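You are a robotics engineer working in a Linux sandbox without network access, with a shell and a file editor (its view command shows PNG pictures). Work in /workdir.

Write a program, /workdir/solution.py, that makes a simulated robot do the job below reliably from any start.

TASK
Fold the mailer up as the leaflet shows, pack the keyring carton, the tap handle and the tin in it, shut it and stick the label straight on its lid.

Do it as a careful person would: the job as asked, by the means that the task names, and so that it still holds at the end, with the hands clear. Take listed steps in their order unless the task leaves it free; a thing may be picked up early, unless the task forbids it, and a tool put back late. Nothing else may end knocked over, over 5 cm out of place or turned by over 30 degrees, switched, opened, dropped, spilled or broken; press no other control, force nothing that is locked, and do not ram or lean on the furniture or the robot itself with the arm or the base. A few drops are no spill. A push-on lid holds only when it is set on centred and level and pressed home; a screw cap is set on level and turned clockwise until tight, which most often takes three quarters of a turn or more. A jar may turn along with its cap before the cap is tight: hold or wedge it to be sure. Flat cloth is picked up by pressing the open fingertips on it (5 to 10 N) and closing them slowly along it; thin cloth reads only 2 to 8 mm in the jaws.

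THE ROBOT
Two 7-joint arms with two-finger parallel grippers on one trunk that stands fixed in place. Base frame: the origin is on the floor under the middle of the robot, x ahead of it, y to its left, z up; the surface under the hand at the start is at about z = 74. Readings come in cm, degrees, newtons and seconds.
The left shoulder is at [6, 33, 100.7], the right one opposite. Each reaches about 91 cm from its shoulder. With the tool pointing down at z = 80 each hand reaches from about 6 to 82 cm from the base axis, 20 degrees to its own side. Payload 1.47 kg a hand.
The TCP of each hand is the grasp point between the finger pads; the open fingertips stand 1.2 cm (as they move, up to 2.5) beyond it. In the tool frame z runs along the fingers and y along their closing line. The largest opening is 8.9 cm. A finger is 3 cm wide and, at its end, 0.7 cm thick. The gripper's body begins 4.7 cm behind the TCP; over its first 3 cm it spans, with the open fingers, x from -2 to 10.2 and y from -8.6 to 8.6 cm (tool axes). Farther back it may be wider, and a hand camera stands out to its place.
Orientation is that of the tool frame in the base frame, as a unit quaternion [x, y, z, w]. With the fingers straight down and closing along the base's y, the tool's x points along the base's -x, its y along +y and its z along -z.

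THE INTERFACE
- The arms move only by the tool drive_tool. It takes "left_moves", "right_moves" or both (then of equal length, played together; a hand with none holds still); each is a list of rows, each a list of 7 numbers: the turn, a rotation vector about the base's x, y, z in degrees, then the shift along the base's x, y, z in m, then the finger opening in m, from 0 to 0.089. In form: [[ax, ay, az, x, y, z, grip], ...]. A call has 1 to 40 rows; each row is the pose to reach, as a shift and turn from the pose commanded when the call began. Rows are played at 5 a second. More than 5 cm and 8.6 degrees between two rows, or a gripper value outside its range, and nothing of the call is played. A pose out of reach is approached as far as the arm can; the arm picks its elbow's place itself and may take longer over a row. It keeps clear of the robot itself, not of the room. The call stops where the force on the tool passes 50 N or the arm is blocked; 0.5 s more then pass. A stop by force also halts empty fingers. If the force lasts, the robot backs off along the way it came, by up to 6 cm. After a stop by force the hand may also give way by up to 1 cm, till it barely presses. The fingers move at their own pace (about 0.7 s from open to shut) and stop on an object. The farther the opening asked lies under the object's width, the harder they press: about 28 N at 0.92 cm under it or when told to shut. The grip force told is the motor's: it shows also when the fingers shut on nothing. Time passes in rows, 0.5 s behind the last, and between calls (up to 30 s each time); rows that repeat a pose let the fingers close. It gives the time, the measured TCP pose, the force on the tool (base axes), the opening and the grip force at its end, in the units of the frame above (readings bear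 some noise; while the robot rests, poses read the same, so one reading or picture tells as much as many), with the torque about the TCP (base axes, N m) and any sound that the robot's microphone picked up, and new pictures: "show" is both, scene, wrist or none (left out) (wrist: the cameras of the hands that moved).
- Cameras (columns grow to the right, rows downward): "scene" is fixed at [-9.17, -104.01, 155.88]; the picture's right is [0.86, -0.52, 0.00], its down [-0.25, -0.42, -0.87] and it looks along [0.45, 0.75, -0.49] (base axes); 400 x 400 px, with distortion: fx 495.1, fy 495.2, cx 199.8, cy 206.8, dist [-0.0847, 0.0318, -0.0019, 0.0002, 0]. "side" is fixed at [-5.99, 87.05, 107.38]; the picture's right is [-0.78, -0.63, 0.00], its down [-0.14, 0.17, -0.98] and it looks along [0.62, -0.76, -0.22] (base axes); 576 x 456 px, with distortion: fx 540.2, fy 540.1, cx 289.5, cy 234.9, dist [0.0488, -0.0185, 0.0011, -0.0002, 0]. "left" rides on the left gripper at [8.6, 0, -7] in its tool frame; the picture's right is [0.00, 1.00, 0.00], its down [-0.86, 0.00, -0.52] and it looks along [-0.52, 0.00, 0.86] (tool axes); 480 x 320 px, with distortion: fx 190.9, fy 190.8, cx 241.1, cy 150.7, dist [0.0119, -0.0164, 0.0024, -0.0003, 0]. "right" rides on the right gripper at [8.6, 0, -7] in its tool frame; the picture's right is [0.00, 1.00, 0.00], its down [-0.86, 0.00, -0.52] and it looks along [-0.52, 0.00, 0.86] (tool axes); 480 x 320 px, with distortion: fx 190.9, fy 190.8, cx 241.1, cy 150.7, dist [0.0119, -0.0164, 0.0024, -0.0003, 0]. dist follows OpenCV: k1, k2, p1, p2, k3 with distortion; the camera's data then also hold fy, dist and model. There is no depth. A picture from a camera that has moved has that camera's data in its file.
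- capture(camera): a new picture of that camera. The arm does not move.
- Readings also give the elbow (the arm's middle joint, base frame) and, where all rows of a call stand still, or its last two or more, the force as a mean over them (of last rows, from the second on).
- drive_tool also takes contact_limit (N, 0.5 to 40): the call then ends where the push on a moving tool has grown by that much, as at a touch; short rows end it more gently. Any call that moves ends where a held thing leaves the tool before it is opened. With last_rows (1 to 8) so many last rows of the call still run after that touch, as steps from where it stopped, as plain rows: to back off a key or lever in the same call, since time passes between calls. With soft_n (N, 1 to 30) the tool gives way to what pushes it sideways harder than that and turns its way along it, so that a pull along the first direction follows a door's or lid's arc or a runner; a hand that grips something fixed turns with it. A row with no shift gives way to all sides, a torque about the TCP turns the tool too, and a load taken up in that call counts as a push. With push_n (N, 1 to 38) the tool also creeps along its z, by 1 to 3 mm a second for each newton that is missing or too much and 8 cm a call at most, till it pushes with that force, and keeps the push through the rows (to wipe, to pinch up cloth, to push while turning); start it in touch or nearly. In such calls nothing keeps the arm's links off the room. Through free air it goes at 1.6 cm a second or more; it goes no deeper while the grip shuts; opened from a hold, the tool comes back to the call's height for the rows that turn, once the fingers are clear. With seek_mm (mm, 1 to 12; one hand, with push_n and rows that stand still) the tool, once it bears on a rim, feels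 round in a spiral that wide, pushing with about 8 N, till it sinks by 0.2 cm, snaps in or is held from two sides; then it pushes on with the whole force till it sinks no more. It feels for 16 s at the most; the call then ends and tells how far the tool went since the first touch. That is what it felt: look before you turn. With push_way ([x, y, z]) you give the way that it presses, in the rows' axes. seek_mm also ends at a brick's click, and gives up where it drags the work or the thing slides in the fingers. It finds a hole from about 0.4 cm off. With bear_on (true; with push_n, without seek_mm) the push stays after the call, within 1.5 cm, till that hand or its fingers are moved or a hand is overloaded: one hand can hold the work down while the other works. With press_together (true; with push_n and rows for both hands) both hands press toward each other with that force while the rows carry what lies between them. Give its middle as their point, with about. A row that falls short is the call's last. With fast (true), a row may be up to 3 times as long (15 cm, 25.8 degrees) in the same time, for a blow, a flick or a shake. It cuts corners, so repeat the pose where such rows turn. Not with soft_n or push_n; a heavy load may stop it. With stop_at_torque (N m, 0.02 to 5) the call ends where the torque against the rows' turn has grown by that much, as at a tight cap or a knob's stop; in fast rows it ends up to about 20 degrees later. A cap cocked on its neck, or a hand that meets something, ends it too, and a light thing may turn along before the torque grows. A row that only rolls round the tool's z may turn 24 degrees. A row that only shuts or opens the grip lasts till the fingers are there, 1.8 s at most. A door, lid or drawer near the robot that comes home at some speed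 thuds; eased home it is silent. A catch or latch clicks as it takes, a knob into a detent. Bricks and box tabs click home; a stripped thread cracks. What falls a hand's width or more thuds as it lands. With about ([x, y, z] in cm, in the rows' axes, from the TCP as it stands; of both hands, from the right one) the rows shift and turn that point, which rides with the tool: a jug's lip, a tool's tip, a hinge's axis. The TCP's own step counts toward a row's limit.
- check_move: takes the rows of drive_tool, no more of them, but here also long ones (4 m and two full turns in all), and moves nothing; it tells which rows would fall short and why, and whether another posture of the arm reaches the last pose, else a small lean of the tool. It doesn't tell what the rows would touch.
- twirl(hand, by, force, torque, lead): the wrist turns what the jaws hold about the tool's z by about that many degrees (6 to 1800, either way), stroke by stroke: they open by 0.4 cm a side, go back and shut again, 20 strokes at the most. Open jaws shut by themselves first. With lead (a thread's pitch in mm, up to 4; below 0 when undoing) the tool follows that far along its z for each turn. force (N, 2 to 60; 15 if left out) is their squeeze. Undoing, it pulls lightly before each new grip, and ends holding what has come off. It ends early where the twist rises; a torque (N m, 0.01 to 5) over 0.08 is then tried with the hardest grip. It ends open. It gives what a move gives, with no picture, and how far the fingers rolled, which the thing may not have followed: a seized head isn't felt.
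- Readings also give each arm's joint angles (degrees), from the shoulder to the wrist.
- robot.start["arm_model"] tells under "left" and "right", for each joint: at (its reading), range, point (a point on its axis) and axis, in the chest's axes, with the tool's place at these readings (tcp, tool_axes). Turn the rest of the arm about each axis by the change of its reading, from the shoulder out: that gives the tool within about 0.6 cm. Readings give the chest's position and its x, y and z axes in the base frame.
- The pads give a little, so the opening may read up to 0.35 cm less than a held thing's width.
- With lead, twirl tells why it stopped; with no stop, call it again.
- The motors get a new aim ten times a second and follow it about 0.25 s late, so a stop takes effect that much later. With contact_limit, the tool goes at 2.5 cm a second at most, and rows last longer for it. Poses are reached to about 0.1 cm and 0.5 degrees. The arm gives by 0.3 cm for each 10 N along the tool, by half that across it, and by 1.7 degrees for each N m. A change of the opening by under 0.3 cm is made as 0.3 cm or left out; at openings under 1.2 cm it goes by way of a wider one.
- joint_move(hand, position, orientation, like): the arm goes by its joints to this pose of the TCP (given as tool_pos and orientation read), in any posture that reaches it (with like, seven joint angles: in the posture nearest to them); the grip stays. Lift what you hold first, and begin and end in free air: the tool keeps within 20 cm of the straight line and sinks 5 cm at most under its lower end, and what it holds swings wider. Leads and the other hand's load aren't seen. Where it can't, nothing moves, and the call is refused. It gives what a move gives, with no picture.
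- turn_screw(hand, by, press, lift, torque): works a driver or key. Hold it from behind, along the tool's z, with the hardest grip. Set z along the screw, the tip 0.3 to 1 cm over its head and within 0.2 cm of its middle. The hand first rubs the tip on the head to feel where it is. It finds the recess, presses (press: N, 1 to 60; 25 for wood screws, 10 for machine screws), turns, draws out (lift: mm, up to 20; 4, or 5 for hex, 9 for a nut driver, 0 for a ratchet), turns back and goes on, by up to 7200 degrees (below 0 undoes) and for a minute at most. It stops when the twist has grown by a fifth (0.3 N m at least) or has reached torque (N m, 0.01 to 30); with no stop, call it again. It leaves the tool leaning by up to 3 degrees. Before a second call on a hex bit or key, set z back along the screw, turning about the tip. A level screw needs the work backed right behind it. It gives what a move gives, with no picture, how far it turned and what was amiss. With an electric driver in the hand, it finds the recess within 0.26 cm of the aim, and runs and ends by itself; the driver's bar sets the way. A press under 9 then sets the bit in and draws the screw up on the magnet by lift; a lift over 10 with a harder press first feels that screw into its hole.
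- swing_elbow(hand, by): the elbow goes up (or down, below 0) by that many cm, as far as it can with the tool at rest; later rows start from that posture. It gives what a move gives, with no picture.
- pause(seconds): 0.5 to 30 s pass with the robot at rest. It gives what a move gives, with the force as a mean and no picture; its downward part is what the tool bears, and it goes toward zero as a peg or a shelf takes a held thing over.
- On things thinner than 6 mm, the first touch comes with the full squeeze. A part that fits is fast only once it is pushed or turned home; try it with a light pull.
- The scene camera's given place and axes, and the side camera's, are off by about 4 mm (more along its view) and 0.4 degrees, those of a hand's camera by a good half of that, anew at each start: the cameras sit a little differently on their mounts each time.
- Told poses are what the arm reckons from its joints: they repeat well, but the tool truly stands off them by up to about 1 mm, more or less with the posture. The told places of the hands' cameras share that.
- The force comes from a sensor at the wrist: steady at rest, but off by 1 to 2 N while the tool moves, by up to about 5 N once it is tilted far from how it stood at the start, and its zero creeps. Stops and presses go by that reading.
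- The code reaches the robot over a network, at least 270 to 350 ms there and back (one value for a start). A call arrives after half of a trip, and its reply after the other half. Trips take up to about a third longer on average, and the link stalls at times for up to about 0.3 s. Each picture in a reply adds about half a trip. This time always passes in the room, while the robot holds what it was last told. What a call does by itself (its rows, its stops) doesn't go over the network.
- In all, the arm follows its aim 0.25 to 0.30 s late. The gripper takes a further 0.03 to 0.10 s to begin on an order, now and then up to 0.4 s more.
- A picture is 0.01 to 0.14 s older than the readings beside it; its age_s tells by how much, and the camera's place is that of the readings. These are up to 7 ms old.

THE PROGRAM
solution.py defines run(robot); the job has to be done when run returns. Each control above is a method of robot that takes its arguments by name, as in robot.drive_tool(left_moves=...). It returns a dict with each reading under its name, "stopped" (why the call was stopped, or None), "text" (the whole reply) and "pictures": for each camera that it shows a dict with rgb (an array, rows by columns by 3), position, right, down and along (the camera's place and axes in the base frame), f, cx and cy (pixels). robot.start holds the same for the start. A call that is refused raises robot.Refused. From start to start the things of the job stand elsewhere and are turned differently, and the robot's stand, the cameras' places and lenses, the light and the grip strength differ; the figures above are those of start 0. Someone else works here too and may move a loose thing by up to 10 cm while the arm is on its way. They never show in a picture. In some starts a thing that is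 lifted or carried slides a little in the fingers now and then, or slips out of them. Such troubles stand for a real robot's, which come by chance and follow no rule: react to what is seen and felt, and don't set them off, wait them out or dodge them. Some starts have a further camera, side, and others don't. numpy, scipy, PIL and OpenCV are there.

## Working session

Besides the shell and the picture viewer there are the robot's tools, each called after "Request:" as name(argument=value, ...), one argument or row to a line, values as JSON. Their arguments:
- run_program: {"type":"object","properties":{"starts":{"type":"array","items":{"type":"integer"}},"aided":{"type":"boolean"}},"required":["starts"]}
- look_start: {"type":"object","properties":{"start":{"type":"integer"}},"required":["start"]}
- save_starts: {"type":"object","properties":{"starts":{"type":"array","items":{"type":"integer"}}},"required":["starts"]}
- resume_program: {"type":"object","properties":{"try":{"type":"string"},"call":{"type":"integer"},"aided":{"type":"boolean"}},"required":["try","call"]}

Start 0 reads:
clock: 0.0
left_tool_pos: [40.94, 29.07, 105.55]
left_orientation: [0.0, 1.0, 0.0, 0.0]
left_ft_force: [0.0, 0.0, 0.0]
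left_wrist_torque: [0.0, 0.0, 0.0]
left_opening: 8.87
left_finger_force: 0.1
left_joint angles: [29.6, -26.5, -18.5, 126.3, -8.3, 79.1, -165.5]
left_elbow: [-0.71, 38.72, 129.09]
right_tool_pos: [37.94, -9.51, 106.68]
right_orientation: [-0.001, 1.0, -0.001, 0.0]
right_ft_force: [0.0, 0.0, 0.0]
right_wrist_torque: [0.0, 0.0, 0.0]
right_opening: 8.87
right_finger_force: 0.0
right_joint angles: [50.4, -16.4, -12.1, 117.0, -3.5, 79.2, -140.5]
right_elbow: [4.69, -36.29, 130.29]
chest position: [-0.02, -0.0, 100.7]
chest axes: [[1.0, 0.0, 0.0], [0.0, 1.0, 0.0], [0.0, 0.0, 1.0]]
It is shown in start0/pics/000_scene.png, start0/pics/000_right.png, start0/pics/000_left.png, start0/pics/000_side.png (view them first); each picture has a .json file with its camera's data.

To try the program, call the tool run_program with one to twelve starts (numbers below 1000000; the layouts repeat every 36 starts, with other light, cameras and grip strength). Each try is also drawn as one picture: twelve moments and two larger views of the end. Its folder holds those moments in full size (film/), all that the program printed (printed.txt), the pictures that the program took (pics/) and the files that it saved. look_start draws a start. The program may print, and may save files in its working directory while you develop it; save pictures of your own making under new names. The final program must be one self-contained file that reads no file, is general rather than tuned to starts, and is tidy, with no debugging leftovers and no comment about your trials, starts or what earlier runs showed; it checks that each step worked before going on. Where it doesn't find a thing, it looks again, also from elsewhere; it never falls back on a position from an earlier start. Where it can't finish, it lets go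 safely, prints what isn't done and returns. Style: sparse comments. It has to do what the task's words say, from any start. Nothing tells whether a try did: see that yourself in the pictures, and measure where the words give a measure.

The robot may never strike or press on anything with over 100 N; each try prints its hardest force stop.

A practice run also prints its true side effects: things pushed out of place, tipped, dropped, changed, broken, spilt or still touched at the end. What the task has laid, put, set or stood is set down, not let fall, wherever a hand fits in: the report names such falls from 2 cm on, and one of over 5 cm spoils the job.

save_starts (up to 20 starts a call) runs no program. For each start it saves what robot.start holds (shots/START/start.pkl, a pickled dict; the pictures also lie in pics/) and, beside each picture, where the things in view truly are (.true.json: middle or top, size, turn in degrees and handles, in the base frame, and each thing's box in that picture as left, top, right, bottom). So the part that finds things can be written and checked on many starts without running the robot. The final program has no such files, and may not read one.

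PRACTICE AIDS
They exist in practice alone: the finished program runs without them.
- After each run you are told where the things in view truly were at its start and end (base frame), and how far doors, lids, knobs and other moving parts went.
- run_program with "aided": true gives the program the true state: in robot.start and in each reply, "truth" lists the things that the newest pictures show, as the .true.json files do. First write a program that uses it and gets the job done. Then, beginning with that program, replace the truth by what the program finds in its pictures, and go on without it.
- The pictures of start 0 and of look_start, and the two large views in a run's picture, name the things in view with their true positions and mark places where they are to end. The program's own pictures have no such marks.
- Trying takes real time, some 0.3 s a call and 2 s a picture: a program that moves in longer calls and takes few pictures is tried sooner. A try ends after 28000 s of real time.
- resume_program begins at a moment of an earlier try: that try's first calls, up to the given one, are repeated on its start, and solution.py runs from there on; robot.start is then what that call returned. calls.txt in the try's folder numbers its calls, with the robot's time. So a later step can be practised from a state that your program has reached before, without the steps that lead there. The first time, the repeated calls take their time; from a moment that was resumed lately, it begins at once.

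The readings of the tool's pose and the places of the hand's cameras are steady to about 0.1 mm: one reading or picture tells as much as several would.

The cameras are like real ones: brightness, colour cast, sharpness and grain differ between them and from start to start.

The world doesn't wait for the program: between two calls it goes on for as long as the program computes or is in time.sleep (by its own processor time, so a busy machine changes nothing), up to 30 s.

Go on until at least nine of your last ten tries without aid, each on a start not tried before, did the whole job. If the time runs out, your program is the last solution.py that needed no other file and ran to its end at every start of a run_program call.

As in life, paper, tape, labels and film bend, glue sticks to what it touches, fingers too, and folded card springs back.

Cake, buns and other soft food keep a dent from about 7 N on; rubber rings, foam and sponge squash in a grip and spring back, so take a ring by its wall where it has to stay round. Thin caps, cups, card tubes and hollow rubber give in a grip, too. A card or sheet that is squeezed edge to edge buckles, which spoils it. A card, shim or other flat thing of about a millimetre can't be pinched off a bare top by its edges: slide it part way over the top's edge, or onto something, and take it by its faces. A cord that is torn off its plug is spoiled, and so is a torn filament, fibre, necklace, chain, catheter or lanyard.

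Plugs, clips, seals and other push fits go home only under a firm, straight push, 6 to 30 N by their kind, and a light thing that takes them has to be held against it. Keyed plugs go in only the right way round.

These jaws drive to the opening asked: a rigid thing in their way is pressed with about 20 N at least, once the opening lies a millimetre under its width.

```bash
cd /workdir; ls -laR . | head -60; nproc; free -g; python3 -V; cat start0/pics/*.json
```

```text
.:
total 16
drwxr-xr-x  4 agent agent 4096 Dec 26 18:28 .
drwxr-xr-x 22 root  root  4096 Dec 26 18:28 ..
drwxr-xr-x  2 agent agent 4096 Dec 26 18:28 pics
drwxr-xr-x  3 agent agent 4096 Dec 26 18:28 start0

./pics:
total 8
drwxr-xr-x 2 agent agent 4096 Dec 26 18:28 .
drwxr-xr-x 4 agent agent 4096 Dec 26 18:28 ..

./start0:
total 12
drwxr-xr-x 3 agent agent 4096 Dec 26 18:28 .
drwxr-xr-x 4 agent agent 4096 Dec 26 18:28 ..
drwxr-xr-x 2 agent agent 4096 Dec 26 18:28 pics

./start0/pics:
total 1108
drwxr-xr-x 2 agent agent   4096 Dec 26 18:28 .
drwxr-xr-x 3 agent agent   4096 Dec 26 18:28 ..
-rw-r--r-- 1 agent agent    270 Jan  1  1970 000_left.json
-rw-r--r-- 1 agent agent 249675 Jan  1  1970 000_left.png
-rw-r--r-- 1 agent agent    273 Jan  1  1970 000_right.json
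-rw-r--r-- 1 agent agent 245515 Jan  1  1970 000_right.png
-rw-r--r-- 1 agent agent    275 Jan  1  1970 000_scene.json
-rw-r--r-- 1 agent agent 235167 Jan  1  1970 000_scene.png
-rw-r--r-- 1 agent agent    274 Jan  1  1970 000_side.json
-rw-r--r-- 1 agent agent 376418 Jan  1  1970 000_side.png
2
               total        used        free      shared  buff/cache   available
Mem:               3           0           3           0           0           3
Swap:              0           0           0
Python 3.13.15
{"position": [32.32, 29.09, 112.58], "right": [0.0003, 1.0, 0.0002], "down": [0.8558, -0.0004, 0.5172], "along": [0.5172, -0.0, -0.8558], "f": 190.9, "cx": 241.1, "cy": 150.7, "fy": 190.8, "dist": [0.0119, -0.0164, 0.0024, -0.0003, 0], "model": "radial", "age_s": 0.032}{"position": [29.4, -9.56, 113.68], "right": [-0.0005, 1.0, -0.0007], "down": [0.8562, 0.0008, 0.5166], "along": [0.5166, -0.0003, -0.8562], "f": 190.9, "cx": 241.1, "cy": 150.7, "fy": 190.8, "dist": [0.0119, -0.0164, 0.0024, -0.0003, 0], "model": "radial", "age_s": 0.025}{"position": [-9.17, -104.01, 155.88], "right": [0.8564, -0.5163, 0.0], "down": [-0.2531, -0.4198, -0.8716], "along": [0.45, 0.7465, -0.4902], "f": 495.1, "cx": 199.8, "cy": 206.8, "fy": 495.2, "dist": [-0.0847, 0.0318, -0.0019, 0.0002, 0], "model": "radial", "age_s": 0.047}{"position": [-5.99, 87.05, 107.38], "right": [-0.775, -0.632, 0.0], "down": [-0.1385, 0.1698, -0.9757], "along": [0.6166, -0.7561, -0.2191], "f": 540.2, "cx": 289.5, "cy": 234.9, "fy": 540.1, "dist": [0.0488, -0.0185, 0.0011, -0.0002, 0], "model": "radial", "age_s": 0.038}
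```

View /workdir/start0/pics/000_scene.png

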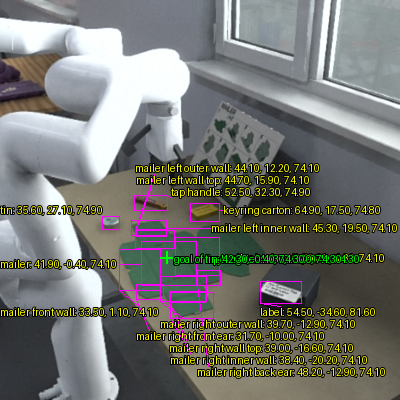

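View /workdir/start0/pics/000_right.png

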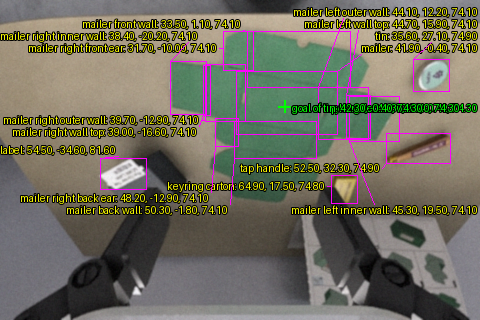

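View /workdir/start0/pics/000_left.png

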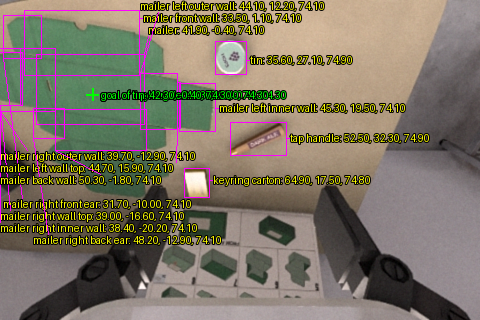

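View /workdir/start0/pics/000_side.png

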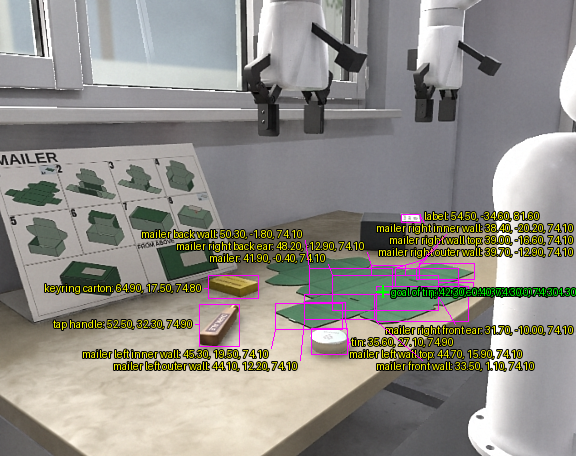

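Request:
save_starts(
  starts=[0,1,2,3,4,5,6,7,8,9,10,11,12,13,14,15,16,17],
)

```text
shots/0: start.pkl, pics/000_scene.true.json, pics/000_right.true.json, pics/000_left.true.json, pics/000_side.true.json
shots/1: start.pkl, pics/000_scene.true.json, pics/000_right.true.json, pics/000_left.true.json, pics/000_side.true.json
shots/2: start.pkl, pics/000_scene.true.json, pics/000_right.true.json, pics/000_left.true.json, pics/000_side.true.json
shots/3: start.pkl, pics/000_scene.true.json, pics/000_right.true.json, pics/000_left.true.json, pics/000_side.true.json
shots/4: start.pkl, pics/000_scene.true.json, pics/000_right.true.json, pics/000_left.true.json, pics/000_side.true.json
shots/5: start.pkl, pics/000_scene.true.json, pics/000_right.true.json, pics/000_left.true.json, pics/000_side.true.json
shots/6: start.pkl, pics/000_scene.true.json, pics/000_right.true.json, pics/000_left.true.json, pics/000_side.true.json
shots/7: start.pkl, pics/000_scene.true.json, pics/000_right.true.json, pics/000_left.true.json, pics/000_side.true.json
shots/8: start.pkl, pics/000_scene.true.json, pics/000_right.true.json, pics/000_left.true.json, pics/000_side.true.json
shots/9: start.pkl, pics/000_scene.true.json, pics/000_right.true.json, pics/000_left.true.json, pics/000_side.true.json
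shots/10: start.pkl, pics/000_scene.true.json, pics/000_right.true.json, pics/000_left.true.json, pics/000_side.true.json
shots/11: start.pkl, pics/000_scene.true.json, pics/000_right.true.json, pics/000_left.true.json, pics/000_side.true.json
shots/12: start.pkl, pics/000_scene.true.json, pics/000_right.true.json, pics/000_left.true.json, pics/000_side.true.json
shots/13: start.pkl, pics/000_scene.true.json, pics/000_right.true.json, pics/000_left.true.json, pics/000_side.true.json
shots/14: start.pkl, pics/000_scene.true.json, pics/000_right.true.json, pics/000_left.true.json, pics/000_side.true.json
shots/15: start.pkl, pics/000_scene.true.json, pics/000_right.true.json, pics/000_left.true.json, pics/000_side.true.json
shots/16: start.pkl, pics/000_scene.true.json, pics/000_right.true.json, pics/000_left.true.json, pics/000_side.true.json
shots/17: start.pkl, pics/000_scene.true.json, pics/000_right.true.json, pics/000_left.true.json, pics/000_side.true.json
```

Request:
save_starts(
  starts=[18,19,20,21,22,23,24,25,26,27,28,29,30,31,32,33,34,35],
)

```text
shots/18: start.pkl, pics/000_scene.true.json, pics/000_right.true.json, pics/000_left.true.json, pics/000_side.true.json
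shots/19: start.pkl, pics/000_scene.true.json, pics/000_right.true.json, pics/000_left.true.json, pics/000_side.true.json
shots/20: start.pkl, pics/000_scene.true.json, pics/000_right.true.json, pics/000_left.true.json, pics/000_side.true.json
shots/21: start.pkl, pics/000_scene.true.json, pics/000_right.true.json, pics/000_left.true.json, pics/000_side.true.json
shots/22: start.pkl, pics/000_scene.true.json, pics/000_right.true.json, pics/000_left.true.json, pics/000_side.true.json
shots/23: start.pkl, pics/000_scene.true.json, pics/000_right.true.json, pics/000_left.true.json, pics/000_side.true.json
shots/24: start.pkl, pics/000_scene.true.json, pics/000_right.true.json, pics/000_left.true.json, pics/000_side.true.json
shots/25: start.pkl, pics/000_scene.true.json, pics/000_right.true.json, pics/000_left.true.json, pics/000_side.true.json
shots/26: start.pkl, pics/000_scene.true.json, pics/000_right.true.json, pics/000_left.true.json, pics/000_side.true.json
shots/27: start.pkl, pics/000_scene.true.json, pics/000_right.true.json, pics/000_left.true.json, pics/000_side.true.json
shots/28: start.pkl, pics/000_scene.true.json, pics/000_right.true.json, pics/000_left.true.json, pics/000_side.true.json
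shots/29: start.pkl, pics/000_scene.true.json, pics/000_right.true.json, pics/000_left.true.json, pics/000_side.true.json
shots/30: start.pkl, pics/000_scene.true.json, pics/000_right.true.json, pics/000_left.true.json, pics/000_side.true.json
shots/31: start.pkl, pics/000_scene.true.json, pics/000_right.true.json, pics/000_left.true.json, pics/000_side.true.json
shots/32: start.pkl, pics/000_scene.true.json, pics/000_right.true.json, pics/000_left.true.json, pics/000_side.true.json
shots/33: start.pkl, pics/000_scene.true.json, pics/000_right.true.json, pics/000_left.true.json, pics/000_side.true.json
shots/34: start.pkl, pics/000_scene.true.json, pics/000_right.true.json, pics/000_left.true.json, pics/000_side.true.json
shots/35: start.pkl, pics/000_scene.true.json, pics/000_right.true.json, pics/000_left.true.json, pics/000_side.true.json
```

```bash
cd /workdir; ls shots/0 shots/0/pics; cat shots/0/pics/000_scene.true.json | python3 -m json.tool | head -400; python3 -c "
import pickle
d=pickle.load(open('shots/0/start.pkl','rb'))
for k,v in d.items():
    if k!='pictures': print(k, v)
    else:
        for c,p in v.items(): print(c, {a:(b if a!='rgb' else b.shape) for a,b in p.items()})
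"; pip list 2>/dev/null
```

```text
shots/0:
pics
start.pkl

shots/0/pics:
000_left.json
000_left.png
000_left.true.json
000_right.json
000_right.png
000_right.true.json
000_scene.json
000_scene.png
000_scene.true.json
000_side.json
000_side.png
000_side.true.json
{
    "time_s": 0.0,
    "things": [
        {
            "name": "mailer",
            "centre": [
                41.9,
                -0.4,
                74.1
            ],
            "size": [
                18.6,
                10.3,
                0.3
            ],
            "yaw": -100.0,
            "tilt": 0,
            "foot_top_z": [
                74.0,
                74.3
            ],
            "box": [
                141,
                241,
                196,
                285
            ]
        },
        {
            "name": "keyring carton",
            "centre": [
                64.9,
                17.5,
                74.8
            ],
            "size": [
                8.5,
                5.0,
                1.7
            ],
            "yaw": 1.0,
            "tilt": 0,
            "foot_top_z": [
                74.0,
                75.7
            ],
            "box": [
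                190,
                203,
                219,
                221
            ]
        },
        {
            "name": "mailer inside",
            "top": [
                42.3,
                -0.4,
                74.3
            ],
            "size": [
                14.2,
                7.6
            ],
            "yaw": -100.0
        },
        {
            "name": "tap handle",
            "centre": [
                52.5,
                32.3,
                74.9
            ],
            "size": [
                12.9,
                2.9,
                1.8
            ],
            "yaw": 118.0,
            "tilt": 0,
            "foot_top_z": [
                74.0,
                75.8
            ],
            "box": [
                134,
                195,
                167,
                210
            ]
        },
        {
            "name": "tin",
            "centre": [
                35.6,
                27.1,
                74.9
            ],
            "size": [
                5.4,
                5.4,
                1.8
            ],
            "yaw": 21.0,
            "tilt": 0,
            "foot_top_z": [
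                74.0,
                75.8
            ],
            "box": [
                102,
                216,
                119,
                229
            ]
        },
        {
            "name": "label",
            "centre": [
                54.5,
                -34.6,
                81.6
            ],
            "size": [
                8.9,
                4.4,
                0.0
            ],
            "yaw": -61.0,
            "tilt": 0,
            "foot_top_z": [
                81.5,
                81.6
            ],
            "box": [
                260,
                281,
                301,
                303
            ]
        },
        {
            "name": "mailer right outer wall",
            "centre": [
                39.7,
                -12.9,
                74.1
            ],
            "moves": "turns",
            "axis": [
                -0.99,
                0.17,
                0.0
            ],
            "pivot": [
                40.3,
                -9.6,
                74.1
            ],
            "now": -0.0,
            "shut_open": [
                90.0,
                0.0
            ],
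            "box": [
                160,
                276,
                206,
                301
            ]
        },
        {
            "name": "mailer left inner wall",
            "centre": [
                45.3,
                19.5,
                74.1
            ],
            "handles": [
                [
                    45.8,
                    22.0,
                    74.1
                ]
            ],
            "moves": "turns",
            "axis": [
                0.99,
                -0.17,
                0.0
            ],
            "pivot": [
                44.8,
                16.2,
                74.1
            ],
            "now": -0.0,
            "shut_open": [
                90.0,
                0.0
            ],
            "box": [
                131,
                220,
                166,
                235
            ]
        },
        {
            "name": "mailer right front ear",
            "centre": [
                31.7,
                -10.0,
                74.1
            ],
            "handles": [
                [
                    31.7,
                    -11.7,
                    74.1
                ]
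            ],
            "moves": "turns",
            "axis": [
                -0.99,
                0.17,
                0.0
            ],
            "pivot": [
                31.8,
                -7.7,
                74.1
            ],
            "now": -0.0,
            "shut_open": [
                90.0,
                0.0
            ],
            "box": [
                136,
                284,
                163,
                299
            ]
        },
        {
            "name": "mailer right wall top",
            "centre": [
                39.0,
                -16.6,
                74.1
            ],
            "moves": "turns",
            "axis": [
                -0.99,
                0.17,
                0.0
            ],
            "pivot": [
                39.1,
                -16.3,
                74.1
            ],
            "now": -0.0,
            "shut_open": [
                90.0,
                0.0
            ],
            "box": [
                169,
                291,
                205,
                302
            ]
        },
        {
            "name": "mailer right inner wall",
            "centre": [
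                38.4,
                -20.2,
                74.1
            ],
            "handles": [
                [
                    38.0,
                    -22.8,
                    74.1
                ]
            ],
            "moves": "turns",
            "axis": [
                -0.99,
                0.17,
                0.0
            ],
            "pivot": [
                39.0,
                -16.9,
                74.1
            ],
            "now": -0.0,
            "shut_open": [
                90.0,
                0.0
            ],
            "box": [
                170,
                292,
                213,
                318
            ]
        },
        {
            "name": "mailer left wall top",
            "centre": [
                44.7,
                15.9,
                74.1
            ],
            "moves": "turns",
            "axis": [
                0.99,
                -0.17,
                0.0
            ],
            "pivot": [
                44.6,
                15.5,
                74.1
            ],
            "now": -0.0,
            "shut_open": [
                90.0,
                0.0
            ],
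            "box": [
                136,
                229,
                166,
                236
            ]
        },
        {
            "name": "mailer right back ear",
            "centre": [
                48.2,
                -12.9,
                74.1
            ],
            "handles": [
                [
                    47.6,
                    -14.5,
                    74.1
                ]
            ],
            "moves": "turns",
            "axis": [
                -0.99,
                0.17,
                0.0
            ],
            "pivot": [
                48.8,
                -10.7,
                74.1
            ],
            "now": 0.0,
            "shut_open": [
                90.0,
                0.0
            ],
            "box": [
                197,
                270,
                220,
                285
            ]
        },
        {
            "name": "mailer front wall",
            "centre": [
                33.5,
                1.1,
                74.1
            ],
            "moves": "turns",
            "axis": [
                0.17,
                0.99,
                0.0
            ],
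            "pivot": [
                36.8,
                0.5,
                74.1
            ],
            "now": 0.0,
            "shut_open": [
                90.0,
stopped None
text clock: 0.0
left_tool_pos: [40.94, 29.07, 105.55]
left_orientation: [0.0, 1.0, 0.0, 0.0]
left_ft_force: [0.0, 0.0, 0.0]
left_wrist_torque: [0.0, 0.0, 0.0]
left_opening: 8.87
left_finger_force: 0.1
left_joint angles: [29.6, -26.5, -18.5, 126.3, -8.3, 79.1, -165.5]
left_elbow: [-0.71, 38.72, 129.09]
right_tool_pos: [37.94, -9.51, 106.68]
right_orientation: [-0.001, 1.0, -0.001, 0.0]
right_ft_force: [0.0, 0.0, 0.0]
right_wrist_torque: [0.0, 0.0, 0.0]
right_opening: 8.87
right_finger_force: 0.0
right_joint angles: [50.4, -16.4, -12.1, 117.0, -3.5, 79.2, -140.5]
right_elbow: [4.69, -36.29, 130.29]
chest position: [-0.02, -0.0, 100.7]
chest axes: [[1.0, 0.0, 0.0], [0.0, 1.0, 0.0], [0.0, 0.0, 1.0]]
clock 0.0
left_tool_pos [40.94, 29.07, 105.55]
left_orientation [0.0, 1.0, 0.0, 0.0]
left_ft_force [0.0, 0.0, 0.0]
left_wrist_torque [0.0, 0.0, 0.0]
left_opening 8.87
left_finger_force 0.1
left_joint angles [29.6, -26.5, -18.5, 126.3, -8.3, 79.1, -165.5]
left_elbow [-0.71, 38.72, 129.09]
right_tool_pos [37.94, -9.51, 106.68]
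right_orientation [-0.001, 1.0, -0.001, 0.0]
right_ft_force [0.0, 0.0, 0.0]
right_wrist_torque [0.0, 0.0, 0.0]
right_opening 8.87
right_finger_force 0.0
right_joint angles [50.4, -16.4, -12.1, 117.0, -3.5, 79.2, -140.5]
right_elbow [4.69, -36.29, 130.29]
chest position [-0.02, -0.0, 100.7]
chest axes [[1.0, 0.0, 0.0], [0.0, 1.0, 0.0], [0.0, 0.0, 1.0]]
scene {'position': array([  -9.17, -104.01,  155.88]), 'right': array([ 0.8564, -0.5163,  0.    ]), 'down': array([-0.2531, -0.4198, -0.8716]), 'along': array([ 0.45  ,  0.7465, -0.4902]), 'f': 495.1, 'cx': 199.8, 'cy': 206.8, 'fy': 495.2, 'dist': array([-0.0847,  0.0318, -0.0019,  0.0002,  0.    ]), 'model': 'radial', 'age_s': 0.047, 'rgb': (400, 400, 3)}
right {'position': array([ 29.4 ,  -9.56, 113.68]), 'right': array([-5.e-04,  1.e+00, -7.e-04]), 'down': array([8.562e-01, 8.000e-04, 5.166e-01]), 'along': array([ 5.166e-01, -3.000e-04, -8.562e-01]), 'f': 190.9, 'cx': 241.1, 'cy': 150.7, 'fy': 190.8, 'dist': array([ 0.0119, -0.0164,  0.0024, -0.0003,  0.    ]), 'model': 'radial', 'age_s': 0.025, 'rgb': (320, 480, 3)}
left {'position': array([ 32.32,  29.09, 112.58]), 'right': array([3.e-04, 1.e+00, 2.e-04]), 'down': array([ 8.558e-01, -4.000e-04,  5.172e-01]), 'along': array([ 0.5172, -0.    , -0.8558]), 'f': 190.9, 'cx': 241.1, 'cy': 150.7, 'fy': 190.8, 'dist': array([ 0.0119, -0.0164,  0.0024, -0.0003,  0.    ]), 'model': 'radial', 'age_s': 0.032, 'rgb': (320, 480, 3)}
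side {'position': array([ -5.99,  87.05, 107.38]), 'right': array([-0.775, -0.632,  0.   ]), 'down': array([-0.1385,  0.1698, -0.9757]), 'along': array([ 0.6166, -0.7561, -0.2191]), 'f': 540.2, 'cx': 289.5, 'cy': 234.9, 'fy': 540.1, 'dist': array([ 0.0488, -0.0185,  0.0011, -0.0002,  0.    ]), 'model': 'radial', 'age_s': 0.038, 'rgb': (456, 576, 3)}
arm_model {'left': {'at': [29.6, -26.5, -18.48, 126.29, -8.27, 79.11, -165.47], 'range': [[-175.0, 175.0], [-116.0, 118.0], [-175.0, 175.0], [-3.0, 181.0], [-175.0, 175.0], [-95.0, 178.0], [-175.0, 175.0]], 'point': [[6.0, 33.0, 0.0], [6.0, 33.0, 0.0], [-5.37, 39.46, 26.22], [-0.67, 38.7, 28.44], [33.57, 30.99, 29.52], [33.57, 30.99, 29.52], [40.93, 29.08, 19.82]], 'axis': [[0.0, 0.0, -1.0], [0.494, 0.8695, 0.0], [0.3879, -0.2204, -0.895], [0.2218, 0.9648, -0.1414], [-0.9507, 0.2462, 0.1886], [0.2507, 0.9681, -0.0002], [-0.0003, 0.0003, 1.0]], 'slides': [False, False, False, False, False, False, False], 'tcp': [40.94, 29.07, 4.84], 'tool_axes': [[-1.0, -0.0002, -0.0003], [-0.0002, 1.0, -0.0003], [0.0003, -0.0003, -1.0]]}, 'right': {'at': [50.44, -16.42, -12.06, 116.99, -3.47, 79.17, -140.54], 'range': [[-175.0, 175.0], [-116.0, 118.0], [-175.0, 175.0], [-3.0, 181.0], [-175.0, 175.0], [-95.0, 178.0], [-175.0, 175.0]], 'point': [[6.0, -33.0, 0.0], [6.0, -33.0, 0.0], [0.72, -39.39, 28.1], [4.71, -36.29, 29.56], [32.08, -14.32, 30.68], [32.08, -14.32, 30.68], [37.94, -9.49, 20.98]], 'axis': [[0.0, 0.0, 1.0], [-0.771, 0.6369, 0.0], [-0.1801, -0.218, 0.9592], [-0.6263, 0.7773, 0.0591], [0.7576, 0.6248, -0.1889], [-0.6363, 0.7714, -0.0004], [-0.0005, -0.0009, -1.0]], 'slides': [False, False, False, False, False, False, False], 'tcp': [37.93, -9.51, 6.0], 'tool_axes': [[-1.0, -0.001, 0.0005], [-0.001, 1.0, -0.0009], [-0.0005, -0.0009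, -1.0]]}}
```

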